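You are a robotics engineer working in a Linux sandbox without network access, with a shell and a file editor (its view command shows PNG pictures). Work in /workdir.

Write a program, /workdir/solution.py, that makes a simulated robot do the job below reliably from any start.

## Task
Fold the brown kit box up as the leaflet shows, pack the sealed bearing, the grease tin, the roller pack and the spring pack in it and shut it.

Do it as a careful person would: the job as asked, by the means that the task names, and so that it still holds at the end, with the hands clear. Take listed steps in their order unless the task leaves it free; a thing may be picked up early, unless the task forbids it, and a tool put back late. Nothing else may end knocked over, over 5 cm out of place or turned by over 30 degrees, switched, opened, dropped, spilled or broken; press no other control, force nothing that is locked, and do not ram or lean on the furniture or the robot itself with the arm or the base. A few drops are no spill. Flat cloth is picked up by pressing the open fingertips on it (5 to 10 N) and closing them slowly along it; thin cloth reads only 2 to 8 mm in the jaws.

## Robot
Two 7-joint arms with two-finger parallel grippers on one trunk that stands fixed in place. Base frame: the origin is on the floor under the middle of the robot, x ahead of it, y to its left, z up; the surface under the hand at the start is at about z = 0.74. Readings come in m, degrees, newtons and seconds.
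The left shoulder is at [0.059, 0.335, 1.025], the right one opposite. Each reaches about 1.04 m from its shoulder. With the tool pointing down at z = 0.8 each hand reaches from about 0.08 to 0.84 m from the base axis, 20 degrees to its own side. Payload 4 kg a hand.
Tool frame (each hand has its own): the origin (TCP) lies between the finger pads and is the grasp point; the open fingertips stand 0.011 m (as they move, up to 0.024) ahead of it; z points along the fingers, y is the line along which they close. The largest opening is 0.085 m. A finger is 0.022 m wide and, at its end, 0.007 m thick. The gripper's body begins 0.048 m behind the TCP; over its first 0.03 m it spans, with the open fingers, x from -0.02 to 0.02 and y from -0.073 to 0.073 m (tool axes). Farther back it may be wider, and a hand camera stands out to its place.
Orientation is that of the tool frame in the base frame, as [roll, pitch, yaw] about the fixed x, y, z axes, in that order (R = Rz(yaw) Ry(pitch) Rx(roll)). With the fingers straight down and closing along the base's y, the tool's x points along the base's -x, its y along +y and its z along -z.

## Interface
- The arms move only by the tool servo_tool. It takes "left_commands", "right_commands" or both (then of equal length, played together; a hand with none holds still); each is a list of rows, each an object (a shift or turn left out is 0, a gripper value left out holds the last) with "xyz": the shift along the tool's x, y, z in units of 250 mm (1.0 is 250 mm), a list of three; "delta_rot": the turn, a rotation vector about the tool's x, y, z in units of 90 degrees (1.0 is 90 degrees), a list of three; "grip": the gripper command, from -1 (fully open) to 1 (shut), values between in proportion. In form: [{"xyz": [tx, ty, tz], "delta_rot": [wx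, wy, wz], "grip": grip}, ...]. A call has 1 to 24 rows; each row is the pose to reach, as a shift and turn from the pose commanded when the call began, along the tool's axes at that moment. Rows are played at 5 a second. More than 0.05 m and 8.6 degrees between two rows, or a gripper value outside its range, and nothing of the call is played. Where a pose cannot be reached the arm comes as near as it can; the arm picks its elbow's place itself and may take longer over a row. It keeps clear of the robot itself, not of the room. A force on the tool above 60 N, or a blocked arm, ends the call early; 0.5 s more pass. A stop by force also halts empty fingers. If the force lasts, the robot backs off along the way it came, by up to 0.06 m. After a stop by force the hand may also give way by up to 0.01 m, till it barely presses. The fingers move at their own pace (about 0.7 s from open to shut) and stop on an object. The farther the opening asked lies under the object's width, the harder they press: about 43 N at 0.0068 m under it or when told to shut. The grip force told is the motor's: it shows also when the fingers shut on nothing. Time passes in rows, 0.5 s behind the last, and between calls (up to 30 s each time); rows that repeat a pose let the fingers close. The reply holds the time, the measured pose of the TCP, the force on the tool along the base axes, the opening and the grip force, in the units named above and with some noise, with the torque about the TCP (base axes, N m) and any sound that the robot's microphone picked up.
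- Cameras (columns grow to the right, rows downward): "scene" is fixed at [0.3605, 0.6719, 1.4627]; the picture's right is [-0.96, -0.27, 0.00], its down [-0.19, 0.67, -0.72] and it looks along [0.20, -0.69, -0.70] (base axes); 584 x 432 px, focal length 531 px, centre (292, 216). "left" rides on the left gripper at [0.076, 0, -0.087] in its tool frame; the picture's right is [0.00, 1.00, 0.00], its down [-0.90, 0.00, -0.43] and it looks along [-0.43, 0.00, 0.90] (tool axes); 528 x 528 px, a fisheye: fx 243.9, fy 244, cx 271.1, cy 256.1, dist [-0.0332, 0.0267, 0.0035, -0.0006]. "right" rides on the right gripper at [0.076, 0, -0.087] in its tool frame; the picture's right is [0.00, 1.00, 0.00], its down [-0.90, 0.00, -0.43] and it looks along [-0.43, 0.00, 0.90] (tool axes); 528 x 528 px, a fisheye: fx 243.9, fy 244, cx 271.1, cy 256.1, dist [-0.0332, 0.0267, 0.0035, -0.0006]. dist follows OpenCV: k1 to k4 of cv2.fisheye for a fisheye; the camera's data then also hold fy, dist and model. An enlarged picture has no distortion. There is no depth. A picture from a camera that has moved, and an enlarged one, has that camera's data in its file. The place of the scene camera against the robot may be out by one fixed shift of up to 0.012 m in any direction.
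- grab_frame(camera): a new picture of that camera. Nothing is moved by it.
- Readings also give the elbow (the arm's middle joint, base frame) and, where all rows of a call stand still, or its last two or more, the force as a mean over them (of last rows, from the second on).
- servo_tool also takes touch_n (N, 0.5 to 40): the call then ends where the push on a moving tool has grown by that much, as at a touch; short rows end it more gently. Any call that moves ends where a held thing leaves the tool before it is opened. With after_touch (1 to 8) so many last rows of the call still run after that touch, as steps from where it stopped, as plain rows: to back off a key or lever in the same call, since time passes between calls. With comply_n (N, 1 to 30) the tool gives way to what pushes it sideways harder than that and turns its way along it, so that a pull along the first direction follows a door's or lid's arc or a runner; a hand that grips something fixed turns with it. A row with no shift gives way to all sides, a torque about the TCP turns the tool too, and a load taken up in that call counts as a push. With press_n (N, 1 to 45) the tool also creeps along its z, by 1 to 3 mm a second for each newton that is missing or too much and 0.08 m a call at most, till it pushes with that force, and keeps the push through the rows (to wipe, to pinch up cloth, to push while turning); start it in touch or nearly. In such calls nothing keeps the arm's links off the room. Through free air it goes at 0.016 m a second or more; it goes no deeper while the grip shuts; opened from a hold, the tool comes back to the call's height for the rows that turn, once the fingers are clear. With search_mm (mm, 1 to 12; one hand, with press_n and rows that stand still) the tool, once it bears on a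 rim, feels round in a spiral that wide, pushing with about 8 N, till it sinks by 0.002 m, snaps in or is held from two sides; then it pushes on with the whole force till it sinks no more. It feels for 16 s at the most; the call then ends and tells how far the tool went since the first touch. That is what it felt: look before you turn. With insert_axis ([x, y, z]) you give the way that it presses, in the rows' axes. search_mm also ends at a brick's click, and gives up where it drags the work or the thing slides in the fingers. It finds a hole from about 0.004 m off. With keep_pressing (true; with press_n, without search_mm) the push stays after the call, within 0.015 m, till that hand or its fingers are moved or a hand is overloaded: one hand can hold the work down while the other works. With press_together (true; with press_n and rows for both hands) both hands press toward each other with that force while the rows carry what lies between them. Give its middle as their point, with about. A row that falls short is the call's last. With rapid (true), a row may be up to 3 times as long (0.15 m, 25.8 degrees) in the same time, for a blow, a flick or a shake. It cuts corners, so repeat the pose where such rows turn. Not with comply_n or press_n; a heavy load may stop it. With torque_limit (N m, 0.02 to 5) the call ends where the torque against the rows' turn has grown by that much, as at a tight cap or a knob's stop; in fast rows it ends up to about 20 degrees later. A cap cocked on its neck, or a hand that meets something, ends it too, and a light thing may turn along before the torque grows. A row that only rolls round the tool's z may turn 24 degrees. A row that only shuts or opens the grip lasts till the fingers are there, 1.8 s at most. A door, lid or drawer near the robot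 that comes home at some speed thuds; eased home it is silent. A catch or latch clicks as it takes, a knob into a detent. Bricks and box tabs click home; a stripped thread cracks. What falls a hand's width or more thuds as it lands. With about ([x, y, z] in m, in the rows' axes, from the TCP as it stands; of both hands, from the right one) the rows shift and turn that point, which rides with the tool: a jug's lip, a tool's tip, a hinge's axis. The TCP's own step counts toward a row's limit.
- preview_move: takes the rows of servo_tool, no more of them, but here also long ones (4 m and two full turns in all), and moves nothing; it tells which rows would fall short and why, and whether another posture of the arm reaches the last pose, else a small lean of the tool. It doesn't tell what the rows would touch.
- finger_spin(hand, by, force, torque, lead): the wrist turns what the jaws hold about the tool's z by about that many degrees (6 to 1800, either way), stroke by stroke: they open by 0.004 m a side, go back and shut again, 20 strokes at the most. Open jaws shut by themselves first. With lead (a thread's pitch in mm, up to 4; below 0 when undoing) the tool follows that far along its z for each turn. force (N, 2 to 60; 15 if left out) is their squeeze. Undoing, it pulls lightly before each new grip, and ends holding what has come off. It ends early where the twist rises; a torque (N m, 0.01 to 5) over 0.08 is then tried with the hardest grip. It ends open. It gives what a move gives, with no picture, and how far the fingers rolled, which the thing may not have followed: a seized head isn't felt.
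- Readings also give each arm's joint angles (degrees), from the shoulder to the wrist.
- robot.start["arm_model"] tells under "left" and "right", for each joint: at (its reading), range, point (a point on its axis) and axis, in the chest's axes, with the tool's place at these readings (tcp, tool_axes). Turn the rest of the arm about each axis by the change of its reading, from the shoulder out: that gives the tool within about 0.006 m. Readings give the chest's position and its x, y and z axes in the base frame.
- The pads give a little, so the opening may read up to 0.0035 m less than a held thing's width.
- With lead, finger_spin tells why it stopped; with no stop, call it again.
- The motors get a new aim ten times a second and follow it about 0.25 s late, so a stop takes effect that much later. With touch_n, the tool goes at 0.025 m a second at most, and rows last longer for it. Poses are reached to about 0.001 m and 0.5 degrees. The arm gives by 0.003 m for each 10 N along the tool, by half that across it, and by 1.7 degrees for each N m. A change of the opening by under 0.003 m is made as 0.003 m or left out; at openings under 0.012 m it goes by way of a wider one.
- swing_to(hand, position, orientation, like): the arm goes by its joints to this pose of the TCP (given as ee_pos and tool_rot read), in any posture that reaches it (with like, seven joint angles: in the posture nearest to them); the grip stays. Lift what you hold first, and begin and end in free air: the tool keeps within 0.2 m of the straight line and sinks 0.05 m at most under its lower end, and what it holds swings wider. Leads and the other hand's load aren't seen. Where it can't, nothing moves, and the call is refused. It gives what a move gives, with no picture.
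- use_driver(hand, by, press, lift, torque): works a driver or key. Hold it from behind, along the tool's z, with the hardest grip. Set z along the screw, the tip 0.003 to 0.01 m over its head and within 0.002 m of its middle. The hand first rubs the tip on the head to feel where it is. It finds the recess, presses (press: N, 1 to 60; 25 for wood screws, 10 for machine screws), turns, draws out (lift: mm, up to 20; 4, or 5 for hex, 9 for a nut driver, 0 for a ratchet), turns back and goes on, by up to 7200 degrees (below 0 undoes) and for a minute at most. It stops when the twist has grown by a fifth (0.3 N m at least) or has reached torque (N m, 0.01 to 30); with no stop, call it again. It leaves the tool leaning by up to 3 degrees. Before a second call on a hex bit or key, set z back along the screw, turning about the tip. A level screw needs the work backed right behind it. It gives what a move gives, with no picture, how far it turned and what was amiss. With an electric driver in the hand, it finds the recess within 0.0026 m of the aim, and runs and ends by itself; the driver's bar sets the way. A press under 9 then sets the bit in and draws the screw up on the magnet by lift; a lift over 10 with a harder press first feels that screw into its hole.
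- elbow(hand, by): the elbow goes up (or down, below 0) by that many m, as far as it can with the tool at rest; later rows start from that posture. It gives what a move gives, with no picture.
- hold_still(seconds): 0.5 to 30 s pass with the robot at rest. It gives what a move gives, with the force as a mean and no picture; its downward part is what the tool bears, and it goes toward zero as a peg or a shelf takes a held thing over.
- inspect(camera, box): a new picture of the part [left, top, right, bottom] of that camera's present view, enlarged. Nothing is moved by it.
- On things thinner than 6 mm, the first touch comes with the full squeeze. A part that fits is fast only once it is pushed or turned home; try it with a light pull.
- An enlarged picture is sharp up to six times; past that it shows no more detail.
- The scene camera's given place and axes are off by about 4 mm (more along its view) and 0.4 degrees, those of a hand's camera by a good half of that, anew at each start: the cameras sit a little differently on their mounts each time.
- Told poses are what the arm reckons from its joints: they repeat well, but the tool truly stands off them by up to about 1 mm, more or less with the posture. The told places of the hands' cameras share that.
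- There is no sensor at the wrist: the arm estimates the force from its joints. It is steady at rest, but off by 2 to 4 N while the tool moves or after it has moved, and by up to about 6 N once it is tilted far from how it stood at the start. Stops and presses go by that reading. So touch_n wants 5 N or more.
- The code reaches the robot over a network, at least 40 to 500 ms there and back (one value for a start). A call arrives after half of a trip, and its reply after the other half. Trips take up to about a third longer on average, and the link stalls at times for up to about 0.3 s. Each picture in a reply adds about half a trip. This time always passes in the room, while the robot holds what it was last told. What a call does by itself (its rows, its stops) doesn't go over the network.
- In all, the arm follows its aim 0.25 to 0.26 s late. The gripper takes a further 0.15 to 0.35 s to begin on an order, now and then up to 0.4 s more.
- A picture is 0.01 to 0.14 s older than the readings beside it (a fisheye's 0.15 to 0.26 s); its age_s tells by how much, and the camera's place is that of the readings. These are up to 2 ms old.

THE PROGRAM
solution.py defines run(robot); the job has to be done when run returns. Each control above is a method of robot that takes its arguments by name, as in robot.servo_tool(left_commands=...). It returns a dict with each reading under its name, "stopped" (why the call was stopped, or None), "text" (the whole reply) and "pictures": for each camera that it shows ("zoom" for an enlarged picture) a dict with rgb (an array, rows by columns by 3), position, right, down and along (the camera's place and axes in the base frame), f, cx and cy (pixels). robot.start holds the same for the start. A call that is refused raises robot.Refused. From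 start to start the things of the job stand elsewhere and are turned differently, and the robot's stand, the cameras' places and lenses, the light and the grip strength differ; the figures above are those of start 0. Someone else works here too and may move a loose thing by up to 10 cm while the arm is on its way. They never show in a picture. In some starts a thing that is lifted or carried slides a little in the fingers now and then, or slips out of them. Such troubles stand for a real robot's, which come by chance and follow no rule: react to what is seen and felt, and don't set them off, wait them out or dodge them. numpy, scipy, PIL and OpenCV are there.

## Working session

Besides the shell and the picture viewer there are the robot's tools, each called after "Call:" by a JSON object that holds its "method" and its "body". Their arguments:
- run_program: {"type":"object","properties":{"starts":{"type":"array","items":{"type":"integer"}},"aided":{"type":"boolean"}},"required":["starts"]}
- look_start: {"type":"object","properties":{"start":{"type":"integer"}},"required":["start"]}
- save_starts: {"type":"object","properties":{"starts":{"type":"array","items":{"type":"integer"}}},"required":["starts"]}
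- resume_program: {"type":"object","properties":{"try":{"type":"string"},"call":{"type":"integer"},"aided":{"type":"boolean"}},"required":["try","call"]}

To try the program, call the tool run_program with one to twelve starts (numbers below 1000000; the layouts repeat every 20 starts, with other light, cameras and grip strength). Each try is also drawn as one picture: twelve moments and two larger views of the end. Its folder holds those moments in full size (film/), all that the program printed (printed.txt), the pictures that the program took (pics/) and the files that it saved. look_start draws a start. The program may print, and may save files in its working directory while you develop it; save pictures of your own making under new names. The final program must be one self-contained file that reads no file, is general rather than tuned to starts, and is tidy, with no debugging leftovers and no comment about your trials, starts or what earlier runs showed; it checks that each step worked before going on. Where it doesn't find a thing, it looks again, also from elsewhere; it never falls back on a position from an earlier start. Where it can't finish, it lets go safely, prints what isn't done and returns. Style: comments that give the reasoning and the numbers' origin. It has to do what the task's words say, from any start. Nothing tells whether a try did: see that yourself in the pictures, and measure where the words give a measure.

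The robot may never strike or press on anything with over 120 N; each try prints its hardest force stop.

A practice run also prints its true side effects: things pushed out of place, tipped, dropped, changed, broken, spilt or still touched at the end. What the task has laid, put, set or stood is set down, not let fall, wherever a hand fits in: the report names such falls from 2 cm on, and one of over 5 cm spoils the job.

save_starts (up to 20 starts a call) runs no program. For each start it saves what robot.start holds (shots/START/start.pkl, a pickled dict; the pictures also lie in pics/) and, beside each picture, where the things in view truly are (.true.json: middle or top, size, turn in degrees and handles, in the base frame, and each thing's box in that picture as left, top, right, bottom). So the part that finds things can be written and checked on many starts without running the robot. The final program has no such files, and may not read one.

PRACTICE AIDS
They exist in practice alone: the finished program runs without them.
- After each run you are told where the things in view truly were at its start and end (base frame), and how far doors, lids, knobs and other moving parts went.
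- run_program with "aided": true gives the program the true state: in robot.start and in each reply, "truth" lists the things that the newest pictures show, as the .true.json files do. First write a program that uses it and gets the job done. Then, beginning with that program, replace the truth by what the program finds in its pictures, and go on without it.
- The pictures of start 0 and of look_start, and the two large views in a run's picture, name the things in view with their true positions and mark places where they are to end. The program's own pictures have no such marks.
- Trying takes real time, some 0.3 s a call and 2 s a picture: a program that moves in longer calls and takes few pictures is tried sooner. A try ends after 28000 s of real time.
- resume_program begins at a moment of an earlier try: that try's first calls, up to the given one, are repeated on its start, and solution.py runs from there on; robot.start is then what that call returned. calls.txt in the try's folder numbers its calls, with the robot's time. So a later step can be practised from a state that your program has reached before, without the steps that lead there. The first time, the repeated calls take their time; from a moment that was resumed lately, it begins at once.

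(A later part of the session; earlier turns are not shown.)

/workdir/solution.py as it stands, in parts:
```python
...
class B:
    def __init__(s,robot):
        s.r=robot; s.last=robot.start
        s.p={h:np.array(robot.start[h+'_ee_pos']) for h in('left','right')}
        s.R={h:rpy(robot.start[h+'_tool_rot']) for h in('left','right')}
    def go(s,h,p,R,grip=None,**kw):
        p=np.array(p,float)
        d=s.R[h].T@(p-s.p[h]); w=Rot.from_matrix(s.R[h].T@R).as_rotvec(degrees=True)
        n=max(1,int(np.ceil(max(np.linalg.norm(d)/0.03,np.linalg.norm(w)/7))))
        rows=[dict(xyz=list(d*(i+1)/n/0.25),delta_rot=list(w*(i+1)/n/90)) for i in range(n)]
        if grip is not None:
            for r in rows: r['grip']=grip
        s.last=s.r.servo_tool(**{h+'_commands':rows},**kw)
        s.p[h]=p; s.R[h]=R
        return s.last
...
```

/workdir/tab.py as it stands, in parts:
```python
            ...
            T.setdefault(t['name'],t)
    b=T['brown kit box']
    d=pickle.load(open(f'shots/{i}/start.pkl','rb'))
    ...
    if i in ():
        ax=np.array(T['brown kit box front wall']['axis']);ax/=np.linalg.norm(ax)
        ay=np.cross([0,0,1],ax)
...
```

View /workdir/pics/a.png

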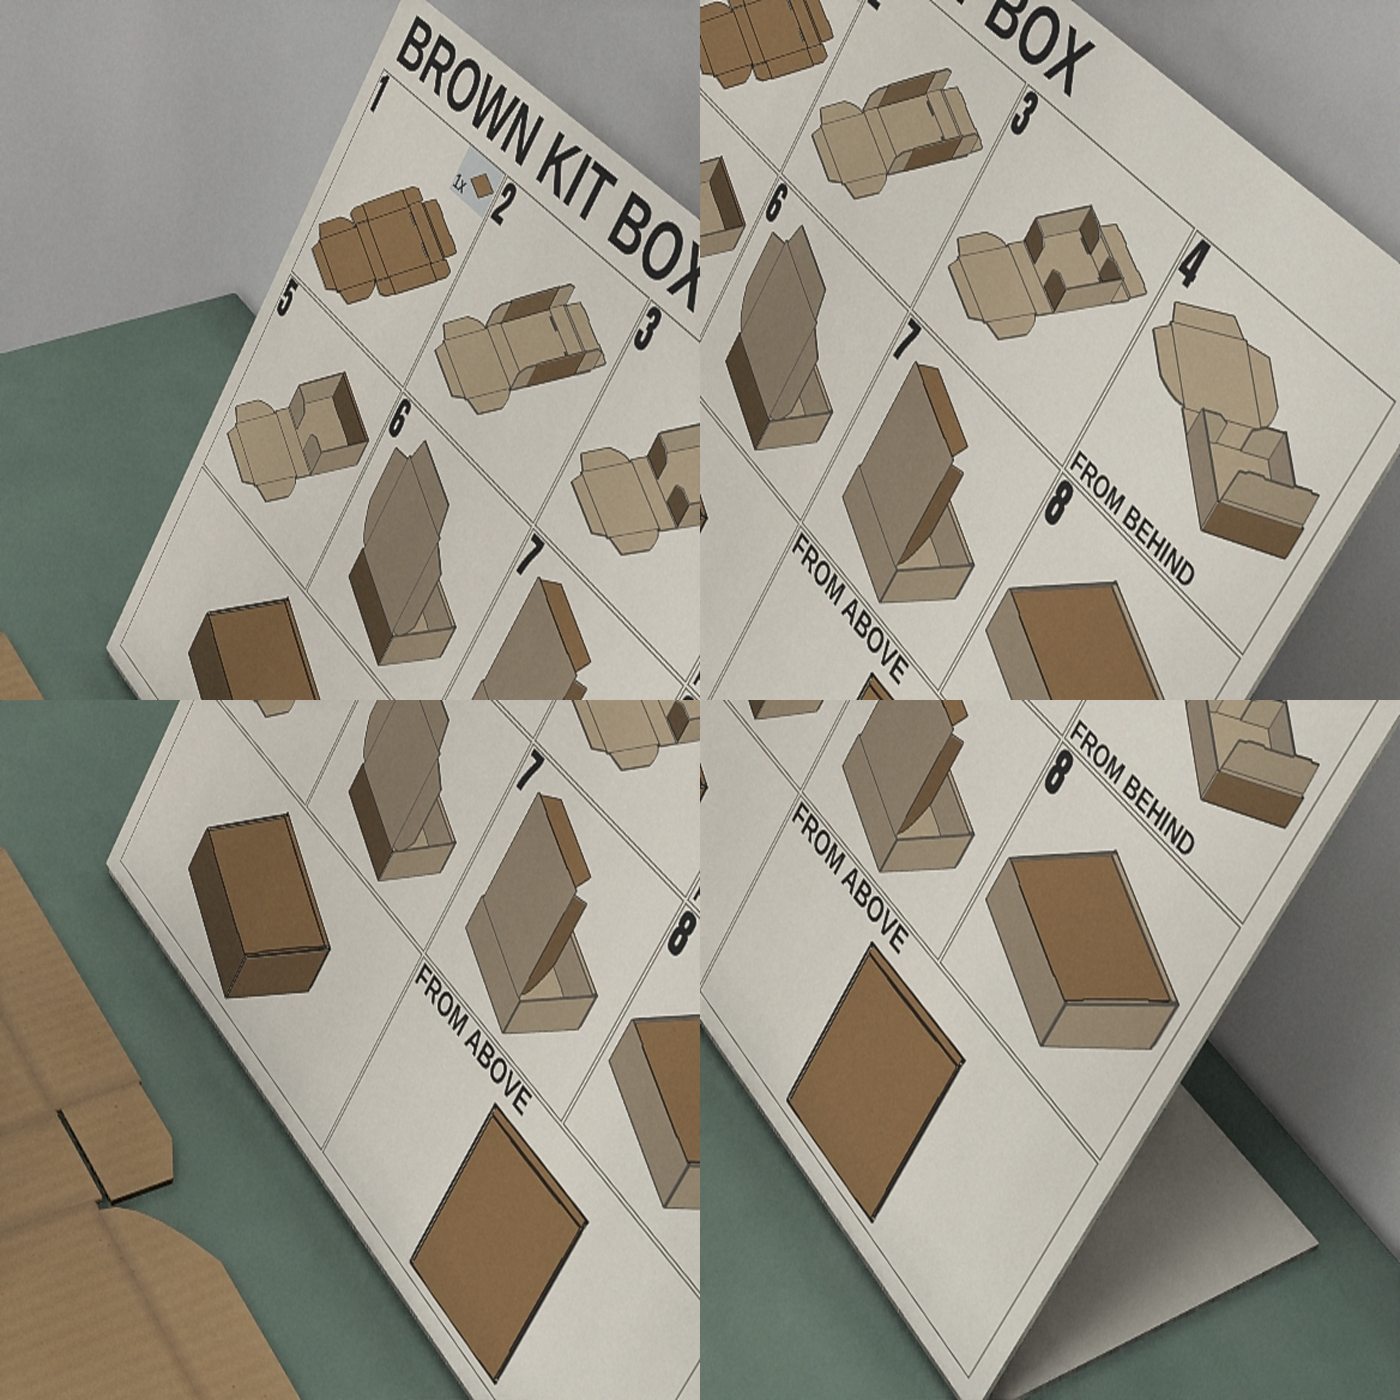

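View /workdir/pics/b.png

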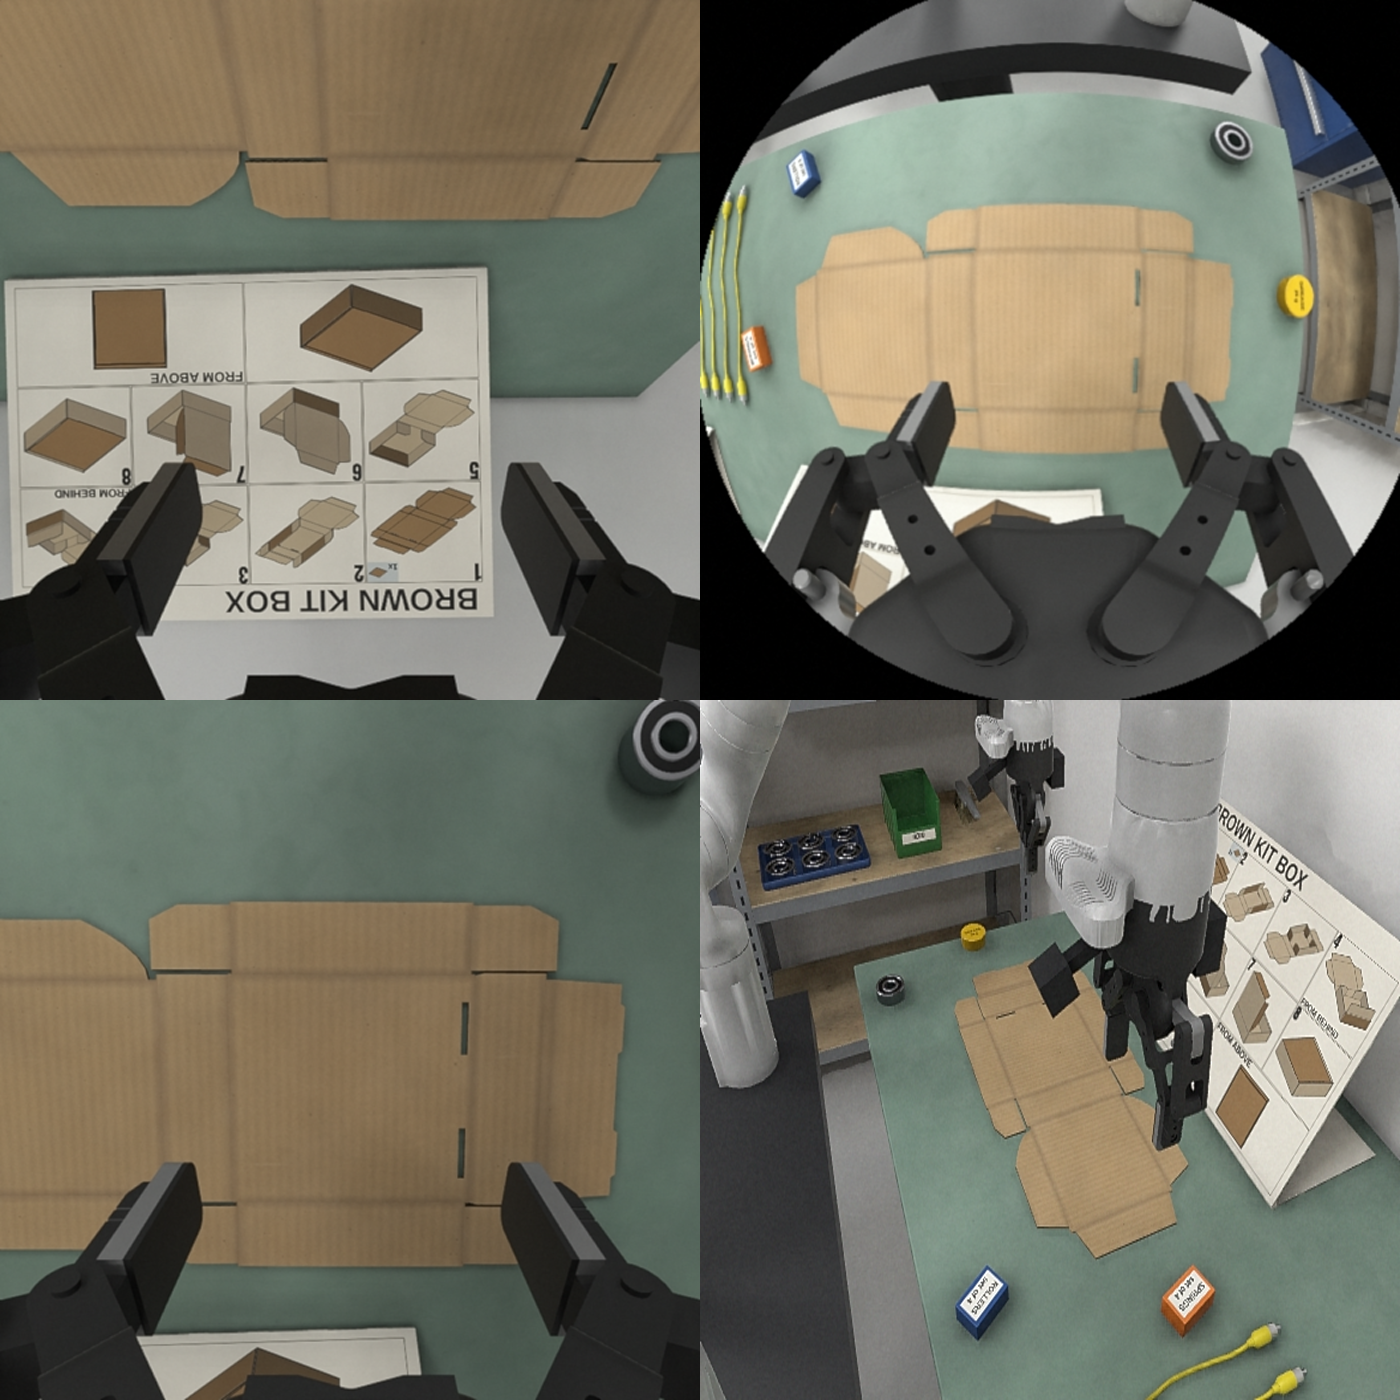

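```bash
cd /workdir
cat > lib.py <<'E'
import numpy as np, cv2, math, time
from scipy.spatial.transform import Rotation as Rot
np.set_printoptions(precision=4,suppress=True,linewidth=160)
def rpy(r): return Rot.from_euler('xyz', r, degrees=True).as_matrix()
DOWN=np.array([[-1.,0,0],[0,1,0],[0,0,-1]])
def Rz(d): return Rot.from_euler('z',d,degrees=True).as_matrix()
def Ry(d): return Rot.from_euler('y',d,degrees=True).as_matrix()
def Rx(d): return Rot.from_euler('x',d,degrees=True).as_matrix()
HANDS=('left','right')
def grip_of(w): return float(np.clip(1-2*w/0.085,-1,1))
class B:
    def __init__(s,robot):
        s.r=robot; s.last=robot.start; s.p={}; s.R={}; s.g={}
        for h in HANDS:
            s.sync(h); s.g[h]=grip_of(s.last[h+'_opening'])
        s.T={}
    def sync(s,h):
        s.p[h]=np.array(s.last[h+'_ee_pos']); s.R[h]=rpy(s.last[h+'_tool_rot'])
    def swing(s,h,p,R,like=None):
        kw={} if like is None else dict(like=list(map(float,like)))
        s.last=s.r.swing_to(hand=h,position=list(map(float,p)),orientation=list(Rot.from_matrix(R).as_euler('xyz',degrees=True)),**kw)
        s.p[h]=np.array(p,float); s.R[h]=R
        s.show(h,'swing')
    def move(s,step=0.03,turn=7,settle=0,**kw):
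        """left=[(p,R,g),...]; waypoints of both hands are paired"""
        W={h:kw.pop(h) for h in HANDS if h in kw}
        n=max(len(w) for w in W.values())
        seq={h:[] for h in W}; cur={h:(s.p[h],s.R[h],s.g[h]) for h in W}
        for i in range(n):
            tgt={}
            for h in W:
                w=W[h][min(i,len(W[h])-1)]
                tgt[h]=(np.array(w[0],float),w[1],cur[h][2] if len(w)<3 or w[2] is None else w[2])
            k=1
            for h in W:
                k=max(k,int(np.ceil(max(np.linalg.norm(tgt[h][0]-cur[h][0])/step,Rot.from_matrix(cur[h][1].T@tgt[h][1]).magnitude()*57.3/turn)-1e-6)))
            for h in W:
                w=Rot.from_matrix(cur[h][1].T@tgt[h][1]).as_rotvec()
                for j in range(1,k+1):
                    f=j/k
                    seq[h].append((cur[h][0]+(tgt[h][0]-cur[h][0])*f,cur[h][1]@Rot.from_rotvec(w*f).as_matrix(),cur[h][2]+(tgt[h][2]-cur[h][2])*f))
                cur[h]=tgt[h]
        for h in W: seq[h]+=[seq[h][-1]]*settle
        N=len(next(iter(seq.values()))); i=0
        while i<N:
            j=i; rows={h:[] for h in W}
            while j<N and j-i<24 and all(Rot.from_matrix(s.R[h].T@seq[h][j][1]).magnitude()<2.8 for h in W):
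                for h in W:
                    p,R,g=seq[h][j]
                    row=dict(xyz=list(s.R[h].T@(p-s.p[h])/0.25),delta_rot=list(Rot.from_matrix(s.R[h].T@R).as_rotvec(degrees=True)/90))
                    if abs(g-s.g[h])>1e-9: row['grip']=float(np.clip(g,-1,1))
                    rows[h].append(row)
                j+=1
            s.last=s.r.servo_tool(**{h+'_commands':rows[h] for h in W},**kw)
            for h in W: s.p[h],s.R[h],s.g[h]=seq[h][j-1]
            if s.last['stopped']:
                print('STOP',s.last['stopped'])
                for h in W: s.sync(h)
                return False
            extra=[l for l in s.last['text'].split('\n') if not l.startswith(('left_','right_','chest','clock','left joints','right joints','truth'))]
            if extra: print('   TXT',extra)
            i=j
        return True
    def show(s,h,tag=''):
        L=s.last
        print(f"{tag} t={L['clock']} {h} err",((np.array(L[h+'_ee_pos'])-s.p[h])*1000).round(1),'rot',round(Rot.from_matrix(s.R[h].T@rpy(L[h+'_tool_rot'])).magnitude()*57.3,1),'F',L[h+'_contact_force'],'open',L[h+'_opening'],'q',np.round(L[h+'_joint angles']).astype(int))
    def truth(s,cams=('scene',),tag='',quiet=False):
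        T={}
        for c in cams:
            r=s.r.grab_frame(camera=c) if isinstance(c,str) else s.r.inspect(camera=c[0],box=c[1])
            for t in r['truth'] if isinstance(r['truth'],list) else r['truth']['things']: T[t['name'].replace('brown kit box ','')]=t
        s.T.update(T); s.keep(T)
        if not quiet:
            b=T.get('brown kit box')
            print('  TRUTH',tag,(b['centre'],b['yaw'],b['tilt']) if b else None,{SHORT.get(n,n):t['now'] for n,t in sorted(T.items()) if 'now' in t and abs(t['now'])>0.4})
        return T
    def keep(s,T):
        if 'brown kit box' in T:
            b=T['brown kit box']; s.c=np.array([b['centre'][0],b['centre'][1],0.74]); s.yaw=(b['yaw']%360)-180
            for n in ('front wall','back wall'):
                if n in T:
                    a=np.array(T[n]['axis'])*(1 if n[0]=='f' else -1); s.yaw=(s.yaw+math.degrees(math.atan2(a[1],a[0])))/2; break
    def W(s,u,v,z): return s.c+Rz(s.yaw)@np.array([u,v,z])/1000
    def tip(s,uvz,Rb,w=0.0,side=0,dx=0):
        """pose that puts the fingertip (mid, or pad-face end of finger side=+-1) at uvz (mm, box frame); w opening in mm"""
        R=Rz(s.yaw)@Rb
        return (s.W(*uvz)-R@np.array([dx,side*w/2,tipz(w)])/1000,R,grip_of(w/1000))
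def tipz(w):
    return 11+ (math.sqrt(57.15**2-(w/2-5.3)**2)-math.sqrt(57.15**2-(42.5-5.3)**2))*0.95
SHORT={'left side':'Ls','right side':'Rs','left front ear':'Lf','right front ear':'Rf','left back ear':'Lb','right back ear':'Rb','front wall':'F','wall top':'T','inner wall':'I','back wall':'B','lid':'lid','lid flap':'flap','left lid wing':'Lw','right lid wing':'Rw'}
E
cat > mk.sh <<'E'
#!/bin/bash
cat lib.py "$@" > solution.py; python3 -m py_compile solution.py
E
chmod +x mk.sh
cat > e1.py <<'E'
def run(robot):
    b=B(robot); b.truth()
    Rh=Rx(30)@DOWN
    b.move(right=[b.tip((0,-60,60),Rh)],left=[b.tip((-150,20,60),DOWN)],settle=2)
    b.show('left');b.show('right')
    # feel the heights
    for z in (10,4,2,1,0,-1,-2):
        b.move(left=[b.tip((-150,20,z),DOWN)],settle=3); b.show('left',f'z{z}')
    b.move(left=[b.tip((-150,20,0.7),DOWN)],right=[b.tip((0,-60,10),Rh)],settle=1)
    b.move(right=[b.tip((0,-60,2),Rh)],settle=3); b.show('right')
    b.truth(['scene','left'])
    for u in (-144,-142,-141,-140):
        b.move(left=[b.tip((u,20,0.7),DOWN)],settle=3); b.show('left',f'u{u}')
    for a in (5,10,20,30):
        r=47.5
        b.move(left=[b.tip((-81.5-11-r*math.cos(math.radians(a)),20,0.7+r*math.sin(math.radians(a))),DOWN)],settle=2,step=0.004); b.show('left',f'a{a}')
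        b.truth(['left'])
    b.truth(['scene'])
E
./mk.sh e1.py; python3 -c "
from lib import *
print([round(tipz(w),1) for w in (0,20,40,60,85)])"
```

```text
[23.8, 23.9, 22.2, 18.7, 11.0]
```

Call:
{"method": "run_program", "body": {"starts": [4], "aided": true}}

```text
start 4: the program ran to its end; ended at 30 s after 26 calls; force stops 0; side effects: kit box is still touched; picture: runs/003_start4/film.png
truly, at the start (base frame, m): brown kit box middle [0.534, 0.189, 0.741], turned 180.0 degrees; sealed bearing middle [0.307, 0.395, 0.749], turned 117.0 degrees; brown kit box inside top [0.534, 0.188, 0.743], turned 180.0 degrees; grease tin middle [0.489, 0.473, 0.75], turned 3.0 degrees; roller pack middle [0.32, -0.149, 0.751], turned -150.0 degrees; spring pack middle [0.554, -0.24, 0.751], turned -163.0 degrees; brown kit box inner wall middle [0.535, 0.356, 0.741], turned to 0.0 degrees (shut 90.0, open 0.0); brown kit box right lid wing middle [0.437, -0.031, 0.741], turned to 0.0 degrees (shut 90.0, open 0.0); brown kit box wall top middle [0.535, 0.329, 0.741], turned to -0.0 degrees (shut 90.0, open 0.0); brown kit box right front ear middle [0.429, 0.302, 0.741], turned to -0.0 degrees (shut 90.0, open 0.0); brown kit box right back ear middle [0.428, 0.079, 0.741], turned to 0.0 degrees (shut 90.0, open 0.0); brown kit box front wall middle [0.535, 0.301, 0.741], turned to -0.0 degrees (shut 90.0, open 0.0); brown kit box lid middle [0.533, -0.028, 0.741], turned to 0.0 degrees (shut 90.0, open 0.0); brown kit box back wall middle [0.534, 0.078, 0.741], turned to -0.0 degrees (shut 90.0, open 0.0); brown kit box left front ear middle [0.641, 0.301, 0.741], turned to -0.0 degrees (shut 90.0, open 0.0); brown kit box lid flap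 middle [0.533, -0.129, 0.741], turned to 0.0 degrees (shut 90.0, open 0.0)
truly, at the end (base frame, m): brown kit box middle [0.536, 0.189, 0.741], turned 179.0 degrees; sealed bearing middle [0.307, 0.395, 0.749], turned 117.0 degrees; brown kit box inside top [0.536, 0.188, 0.743], turned 179.0 degrees; grease tin middle [0.489, 0.473, 0.75], turned 3.0 degrees; roller pack middle [0.32, -0.149, 0.751], turned -150.0 degrees; spring pack middle [0.554, -0.24, 0.751], turned -163.0 degrees; brown kit box back wall middle [0.535, 0.078, 0.741], turned to 0.0 degrees (shut 90.0, open 0.0); brown kit box right side middle [0.43, 0.191, 0.742], turned to 1.3 degrees (shut 90.0, open 0.0); brown kit box right front ear middle [0.431, 0.303, 0.742], turned to 0.0 degrees (shut 90.0, open 0.0); brown kit box left back ear middle [0.641, 0.078, 0.742], turned to 0.0 degrees (shut 90.0, open 0.0); brown kit box right back ear middle [0.429, 0.08, 0.742], turned to 0.0 degrees (shut 90.0, open 0.0); brown kit box left side middle [0.642, 0.188, 0.742], turned to 0.0 degrees (shut 90.0, open 0.0); brown kit box lid middle [0.534, -0.028, 0.741], turned to -0.0 degrees (shut 90.0, open 0.0); brown kit box front wall middle [0.537, 0.301, 0.742], turned to -0.0 degrees (shut 90.0, open 0.0); brown kit box left lid wing middle [0.63, -0.032, 0.742], turned to 0.0 degrees (shut 90.0, open 0.0); brown kit box right lid wing middle [0.438, -0.03, 0.741], turned to 0.0 degrees (shut 90.0, open 0.0)
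truly, parts that move: brown kit box inner wall turns from 90 (shut) to 0 (open) degrees: 0 at the start, 0 to 0 on the way, 0 at the end; brown kit box right lid wing turns from 90 (shut) to 0 (open) degrees: 0 at the start, 0 to 0 on the way, 0 at the end; brown kit box wall top turns from 90 (shut) to 0 (open) degrees: -0 at the start, -0 to -0 on the way, -0 at the end; brown kit box right front ear turns from 90 (shut) to 0 (open) degrees: -0 at the start, -0 to -0 on the way, 0 at the end; brown kit box right back ear turns from 90 (shut) to 0 (open) degrees: 0 at the start, 0 to 0 on the way, 0 at the end; brown kit box front wall turns from 90 (shut) to 0 (open) degrees: -0 at the start, -0 to -0 on the way, -0 at the end; brown kit box lid turns from 90 (shut) to 0 (open) degrees: 0 at the start, 0 to 0 on the way, -0 at the end; brown kit box back wall turns from 90 (shut) to 0 (open) degrees: -0 at the start, -0 to -0 on the way, 0 at the end
  TRUTH  ([0.534, 0.189, 0.741], 180.0, 0) {}
 t=3.4 left err [-0.1  0.4 -0.2] rot 0.2 F [0.8, 0.5, -0.4] open 0.0 q [  53   32   46  124  -36   39 -162]
 t=3.4 right err [ 0.1 -0.1  0.2] rot 0.1 F [0.2, -1.9, 1.6] open 0.0 q [ 19  52 -23  81 -14  33 160]
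z10 t=5.1 left err [-0.1  0.2 -0. ] rot 0.2 F [0.7, 2.0, 0.1] open 0.0 q [  47   38   37  126  -46   31 -154]
z4 t=6.5 left err [ 0.1  0.6 -0.5] rot 0.2 F [1.2, -0.1, 1.5] open 0.0 q [  46   38   36  126  -47   30 -153]
z2 t=8.0 left err [ 0.4  0.3 -0.4] rot 0.2 F [0.7, 1.0, 0.3] open 0.0 q [  46   39   36  126  -48   30 -153]
z1 t=9.4 left err [ 0.2  0.4 -0.3] rot 0.2 F [0.2, 0.9, 0.4] open 0.0 q [  46   39   35  126  -48   29 -153]
z0 t=10.8 left err [ 0.4  0.3 -0.1] rot 0.2 F [1.4, -1.0, 1.3] open 0.0 q [  46   39   35  126  -48   29 -153]
z-1 t=12.3 left err [0.4 0.3 0.9] rot 0.2 F [1.0, -0.6, 3.4] open 0.0 q [  46   39   35  126  -48   29 -153]
z-2 t=13.7 left err [0.4 0.3 1.9] rot 0.2 F [0.5, -0.4, 6.2] open 0.0 q [  46   39   35  126  -48   29 -153]
 t=16.4 right err [0.  0.2 2.5] rot 0.1 F [-1.7, -2.5, 5.3] open 0.0 q [ 18  59 -26  82  -9  27 159]
  TRUTH  ([0.534, 0.189, 0.741], 180.0, 0) {}
u-144 t=18.4 left err [-0.2  0.1 -0.7] rot 0.2 F [-1.4, 0.0, -0.6] open 0.0 q [  46   39   36  125  -47   30 -153]
u-142 t=19.9 left err [ 0.  -0.1 -0.4] rot 0.2 F [-0.4, 0.3, 0.4] open 0.0 q [  45   39   36  125  -47   30 -153]
u-141 t=21.3 left err [-0.7 -0.2 -0.4] rot 0.3 F [-2.7, 1.1, 0.9] open 0.0 q [  46   40   36  125  -47   31 -153]
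u-140 t=22.7 left err [-0.5  0.2 -0.3] rot 0.4 F [-1.5, 1.4, 0.7] open 0.0 q [  45   40   36  125  -47   31 -153]
a5 t=24.2 left err [ 0.2 -0.1  0.2] rot 0.2 F [0.2, 0.2, -0.7] open 0.0 q [  46   39   37  124  -46   31 -154]
  TRUTH  ([0.536, 0.189, 0.741], 179.0, 0) {'Rs': 1.3}
a10 t=25.9 left err [-0.1  0.3 -0.5] rot 0.3 F [1.0, 0.1, -1.6] open 0.0 q [  46   39   37  124  -45   32 -154]
  TRUTH  ([0.536, 0.189, 0.741], 179.0, 0) {'Rs': 1.3}
a20 t=27.8 left err [ 0.1 -0.2 -0.2] rot 0.3 F [1.7, 0.3, -0.5] open 0.0 q [  47   38   39  123  -44   34 -155]
  TRUTH  ([0.536, 0.189, 0.741], 179.0, 0) {'Rs': 1.3}
a30 t=29.6 left err [ 0.1 -0.4 -0.2] rot 0.3 F [1.1, 0.0, -1.2] open 0.0 q [  48   37   40  122  -42   35 -156]
  TRUTH  ([0.536, 0.189, 0.741], 179.0, 0) {'Rs': 1.3}
  TRUTH  ([0.536, 0.189, 0.741], 179.0, 0) {'Rs': 1.3}
```

```bash
cd /workdir; cat > e1.py <<'E'
def run(robot):
    b=B(robot); b.truth()
    Rh=Rx(30)@DOWN
    b.move(right=[b.tip((0,-30,60),Rh)],left=[b.tip((-150,10,60),DOWN)],settle=2)
    b.move(left=[b.tip((-150,10,0.9),DOWN)],right=[b.tip((0,-30,10),Rh)],settle=1)
    b.move(right=[b.tip((0,-30,-4),Rh)],settle=3,step=0.004); b.show('right')
    b.truth(['left'])
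    for u in (-143,-141,-140,-139):
        b.move(left=[b.tip((u,10,0.9),DOWN)],settle=3); b.show('left',f'u{u}')
    b.truth(['left'])
    for a in (5,10,20,30,45):
        r=46.5
        b.move(left=[b.tip((-81.5-11-r*math.cos(math.radians(a)),10,0.9+r*math.sin(math.radians(a))),DOWN)],settle=2,step=0.004); b.show('left',f'a{a}')
        b.truth(['left'])
    b.truth(['scene'])
E
./mk.sh e1.py
```

```text
(no output)
```

Call:
{"method": "run_program", "body": {"starts": [4], "aided": true}}

```text
start 4: the program ran to its end; ended at 22 s after 21 calls; force stops 0; side effects: kit box is still touched; picture: runs/004_start4/film.png
truly, at the start (base frame, m): brown kit box middle [0.534, 0.189, 0.741], turned 180.0 degrees; sealed bearing middle [0.307, 0.395, 0.749], turned 117.0 degrees; brown kit box inside top [0.534, 0.188, 0.743], turned 180.0 degrees; grease tin middle [0.489, 0.473, 0.75], turned 3.0 degrees; roller pack middle [0.32, -0.149, 0.751], turned -150.0 degrees; spring pack middle [0.554, -0.24, 0.751], turned -163.0 degrees; brown kit box inner wall middle [0.535, 0.356, 0.741], turned to 0.0 degrees (shut 90.0, open 0.0); brown kit box right lid wing middle [0.437, -0.031, 0.741], turned to 0.0 degrees (shut 90.0, open 0.0); brown kit box wall top middle [0.535, 0.329, 0.741], turned to -0.0 degrees (shut 90.0, open 0.0); brown kit box right front ear middle [0.429, 0.302, 0.741], turned to -0.0 degrees (shut 90.0, open 0.0); brown kit box right back ear middle [0.428, 0.079, 0.741], turned to 0.0 degrees (shut 90.0, open 0.0); brown kit box front wall middle [0.535, 0.301, 0.741], turned to -0.0 degrees (shut 90.0, open 0.0); brown kit box lid middle [0.533, -0.028, 0.741], turned to 0.0 degrees (shut 90.0, open 0.0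); brown kit box back wall middle [0.534, 0.078, 0.741], turned to -0.0 degrees (shut 90.0, open 0.0); brown kit box left front ear middle [0.641, 0.301, 0.741], turned to -0.0 degrees (shut 90.0, open 0.0); brown kit box lid flap middle [0.533, -0.129, 0.741], turned to 0.0 degrees (shut 90.0, open 0.0)
truly, at the end (base frame, m): brown kit box middle [0.537, 0.19, 0.741], turned 179.0 degrees; sealed bearing middle [0.307, 0.395, 0.749], turned 117.0 degrees; brown kit box inside top [0.537, 0.188, 0.743], turned 179.0 degrees; grease tin middle [0.489, 0.473, 0.75], turned 3.0 degrees; roller pack middle [0.32, -0.149, 0.751], turned -150.0 degrees; spring pack middle [0.554, -0.24, 0.751], turned -163.0 degrees; brown kit box right side middle [0.43, 0.191, 0.742], turned to 0.6 degrees (shut 90.0, open 0.0); brown kit box back wall middle [0.535, 0.079, 0.741], turned to 0.0 degrees (shut 90.0, open 0.0); brown kit box left side middle [0.643, 0.188, 0.742], turned to 0.0 degrees (shut 90.0, open 0.0); brown kit box right front ear middle [0.432, 0.304, 0.742], turned to -0.0 degrees (shut 90.0, open 0.0); brown kit box left back ear middle [0.641, 0.078, 0.742], turned to 0.0 degrees (shut 90.0, open 0.0); brown kit box right back ear middle [0.429, 0.081, 0.742], turned to 0.0 degrees (shut 90.0, open 0.0); brown kit box front wall middle [0.538, 0.301, 0.742], turned to 0.0 degrees (shut 90.0, open 0.0); brown kit box lid middle [0.534, -0.027, 0.741], turned to -0.0 degrees (shut 90.0, open 0.0); brown kit box wall top middle [0.539, 0.329, 0.742], turned to -0.0 degrees (shut 90.0, open 0.0); brown kit box left front ear middle [0.644, 0.301, 0.742], turned to -0.0 degrees (shut 90.0, open 0.0)
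truly, parts that move: brown kit box inner wall turns from 90 (shut) to 0 (open) degrees: 0 at the start, 0 to 0 on the way, 0 at the end; brown kit box right lid wing turns from 90 (shut) to 0 (open) degrees: 0 at the start, 0 to 0 on the way, 0 at the end; brown kit box wall top turns from 90 (shut) to 0 (open) degrees: -0 at the start, -0 to -0 on the way, -0 at the end; brown kit box right front ear turns from 90 (shut) to 0 (open) degrees: -0 at the start, -0 to -0 on the way, -0 at the end; brown kit box right back ear turns from 90 (shut) to 0 (open) degrees: 0 at the start, 0 to 0 on the way, 0 at the end; brown kit box front wall turns from 90 (shut) to 0 (open) degrees: -0 at the start, -0 to -0 on the way, 0 at the end; brown kit box lid turns from 90 (shut) to 0 (open) degrees: 0 at the start, 0 to 0 on the way, -0 at the end; brown kit box back wall turns from 90 (shut) to 0 (open) degrees: -0 at the start, -0 to -0 on the way, 0 at the end
  TRUTH  ([0.534, 0.189, 0.741], 180.0, 0) {}
 t=6.8 right err [0.  0.8 7.6] rot 0.4 F [-3.7, -4.7, 12.5] open 0.0 q [ 21  60 -25  78  -9  28 156]
  TRUTH  ([0.534, 0.189, 0.741], 180.0, 0) {}
u-143 t=8.4 left err [-0.6  0.6 -0.2] rot 0.2 F [0.0, -0.4, -0.9] open 0.0 q [  47   39   36  125  -47   31 -155]
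u-141 t=9.8 left err [-0.7  0.2  0.1] rot 0.3 F [-2.3, 0.2, -0.2] open 0.0 q [  47   40   36  124  -47   31 -155]
u-140 t=11.3 left err [-1.5  0.3  0.1] rot 0.5 F [-3.6, 0.5, 0.4] open 0.0 q [  47   40   36  124  -47   31 -155]
u-139 t=12.7 left err [-2.3  0.3  0.2] rot 0.6 F [-4.9, 1.3, 1.1] open 0.0 q [  47   40   36  124  -46   32 -155]
  TRUTH  ([0.535, 0.189, 0.741], 180.0, 0) {}
a5 t=14.4 left err [-2.6  0.6 -0.8] rot 0.6 F [-4.5, 1.3, -2.7] open 0.0 q [  47   40   37  124  -46   32 -156]
  TRUTH  ([0.536, 0.19, 0.741], 180.0, 0) {'Rs': 3.1}
a10 t=16.0 left err [-0.2  0.1 -0.1] rot 0.2 F [0.5, 0.9, -0.7] open 0.0 q [  47   39   37  123  -45   32 -156]
  TRUTH  ([0.537, 0.19, 0.741], 179.0, 0) {'Rs': 0.6}
a20 t=17.9 left err [ 0.3  0.  -0.3] rot 0.2 F [1.0, -0.3, -1.5] open 0.0 q [  48   38   39  123  -44   34 -157]
  TRUTH  ([0.537, 0.19, 0.741], 179.0, 0) {'Rs': 0.6}
a30 t=19.7 left err [ 0.  -0.1 -0.1] rot 0.2 F [1.3, -0.1, 0.7] open 0.0 q [  48   38   40  122  -42   35 -158]
  TRUTH  ([0.537, 0.19, 0.741], 179.0, 0) {'Rs': 0.6}
a45 t=21.8 left err [ 0.1  0.8 -0.2] rot 0.2 F [0.8, 0.3, -1.5] open 0.0 q [  49   37   41  120  -41   38 -159]
  TRUTH  ([0.537, 0.19, 0.741], 179.0, 0) {'Rs': 0.6}
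  TRUTH  ([0.537, 0.19, 0.741], 179.0, 0) {'Rs': 0.6}
```

```bash
cd /workdir; cat > tab2.py <<'E'
import json,numpy as np,glob
D=[]
for i in range(20):
    P={}
    for c in ['scene','left','right']:
        for t in json.load(open(f'shots/{i}/pics/000_{c}.true.json'))['things']:
            n=t['name'].replace('brown kit box ','')
            if n=='brown kit box': P['base']=t['centre'][:2]; yaw=np.radians(t['yaw']-180)
            if 'pivot' in t:
                P[n+'.c']=t['centre'][:2];P[n+'.p']=t['pivot'][:2]
                if 'handles' in t: P[n+'.h']=t['handles'][0][:2]
    D.append([P,np.array(P['base']),yaw])
for it in range(20):
    M={}
    for P,c,y in D:
        R=np.array([[np.cos(y),np.sin(y)],[-np.sin(y),np.cos(y)]])
        for k,p in P.items(): M.setdefault(k,[]).append(R@(np.array(p)-c))
    N={k:len(v) for k,v in M.items()}; S={k:np.std(v,0) for k,v in M.items()}
    M={k:np.mean(v,0) for k,v in M.items()}
    for d in D:
        A=np.array([M[k] for k in d[0]]);Bq=np.array(list(d[0].values()))
        a=A-A.mean(0);b=Bq-Bq.mean(0)
        y=np.arctan2((a[:,0]*b[:,1]-a[:,1]*b[:,0]).sum(),(a*b).sum())
        R=np.array([[np.cos(y),-np.sin(y)],[np.sin(y),np.cos(y)]])
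        d[1]=Bq.mean(0)-R@A.mean(0);d[2]=y
for k in sorted(M): print(k,(M[k]*1000).round(1),N[k],end=' | ')
json.dump([[*d[1],np.degrees(d[2])%360-(360 if np.degrees(d[2])%360>180 else 0)] for d in D],open('true_poses.json','w'))
E
python3 tab2.py
cat > rect.py <<'E'
import cv2,json,numpy as np
P='runs/002_start4/pics/012_zoom'
im=cv2.imread(P+'.png');c=json.load(open(P+'.json'))
print(im.shape)
s=4
u,v=np.meshgrid(np.arange(-150,150,1/s),np.arange(210,-170,-1/s),indexing='ij')
X=np.stack([0.534+u/1000,0.189+v/1000,0.743+0*u],-1)-c['position']
x=X@c['right']/(X@c['along'])*c['f']+c['cx'];y=X@c['down']/(X@c['along'])*c['f']+c['cy']
o=cv2.remap(im,x.astype('f4')-.5,y.astype('f4')-.5,cv2.INTER_CUBIC)
for U in range(-140,150,20): cv2.line(o,(0,(U+150)*s),(12,(U+150)*s),(255,255,255));cv2.putText(o,str(U),(14,(U+150)*s+4),0,.4,(255,255,255))
for V in range(-160,210,20): cv2.line(o,((210-V)*s,0),((210-V)*s,12),(255,255,255));cv2.putText(o,str(V),((210-V)*s-10,26),0,.4,(255,255,255))
cv2.imwrite('pics/a.png',o)
E
python3 rect.py
```

```text
back wall.c [   0.4 -111.1] 14 | back wall.p [  0.2 -86.4] 14 | base [ 0. -0.] 20 | front wall.c [1.000e-01 1.113e+02] 16 | front wall.p [ 0.2 86.8] 16 | inner wall.c [-1.000e-01  1.668e+02] 19 | inner wall.h [ -0.  182.6] 19 | inner wall.p [ -0.  142.5] 19 | left back ear.c [ 106.2 -110.5] 8 | left back ear.h [  96.5 -131.4] 8 | left back ear.p [107.2 -83.1] 8 | left front ear.c [106.1 112.7] 10 | left front ear.h [ 96.1 135.5] 10 | left front ear.p [106.7  83.4] 10 | left lid wing.c [  96.4 -220.3] 12 | left lid wing.h [ 110.6 -231.3] 12 | left lid wing.p [  77.4 -217.1] 12 | left side.c [106.2   0.3] 9 | left side.p [81.8  0.1] 9 | lid flap.c [   0.7 -318.7] 12 | lid flap.h [   0.8 -331.4] 12 | lid flap.p [   0.6 -298.4] 12 | lid.c [   0.3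 -217.2] 16 | lid.p [   0.5 -135.5] 16 | right back ear.c [-105.6 -110.7] 10 | right back ear.h [-101.3 -131.8] 10 | right back ear.p [-106.5  -83.2] 10 | right front ear.c [-106.   112.4] 18 | right front ear.h [-101.7  135.1] 18 | right front ear.p [-106.7   83.2] 18 | right lid wing.c [ -95.5 -220.6] 16 | right lid wing.h [-109.5 -231.8] 16 | right lid wing.p [ -76.4 -217.3] 16 | right side.c [-1.061e+02  1.000e-01] 9 | right side.p [-81.4   0. ] 9 | wall top.c [  0.  139.2] 19 | wall top.p [-1.000e-01  1.357e+02] 19 | (528, 528, 3)
```

View /workdir/pics/a.png

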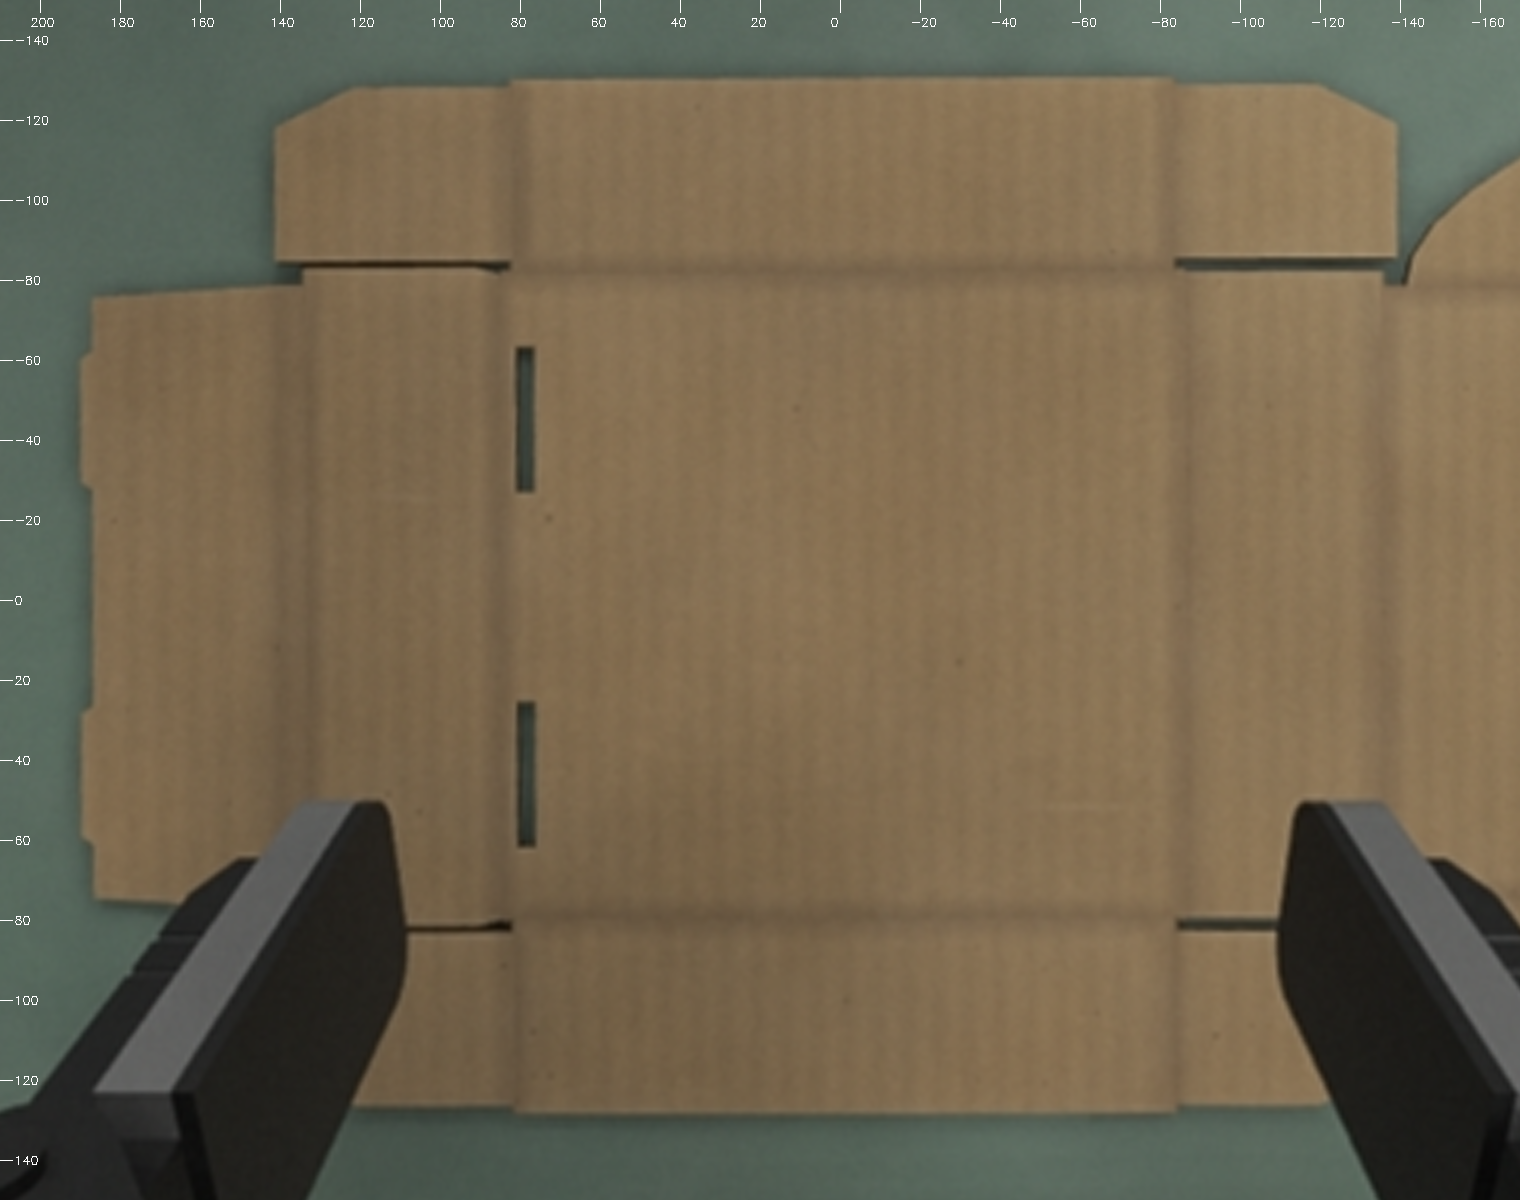

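```bash
cd /workdir
cat > e1.py <<'E'
def run(robot):
    b=B(robot); b.truth()
    Rh=Rx(30)@DOWN
    Rl=Ry(-5)@Rz(-90)@DOWN   # tool y = +u
    print(Rl)
    b.move(right=[b.tip((10,-50,60),Rh)],left=[b.tip((-140,10,80),Rl,85,-1)],settle=2)
    b.show('left')
    b.move(left=[b.tip((-135,10,1.2),Rl,85,-1)],right=[b.tip((10,-50,10),Rh)],settle=1)
    b.move(right=[b.tip((10,-50,-10),Rh)],settle=3,step=0.004); b.show('right')
    b.truth(['left'])
    for u in (-131,-128,-126):
        b.move(left=[b.tip((u,10,1.2),Rl,85,-1)],settle=3); b.show('left',f'u{u}')
    b.truth(['left'])
    for a in (5,10,20,30,45,60):
        r=44.5
        b.move(left=[b.tip((-81.5-r*math.cos(math.radians(a)),10,1.2+r*math.sin(math.radians(a))),Rl,85,-1)],settle=2,step=0.004); b.show('left',f'a{a}')
        b.truth(['left'])
    b.truth(['scene'])
E
./mk.sh e1.py
```

```text
(no output)
```

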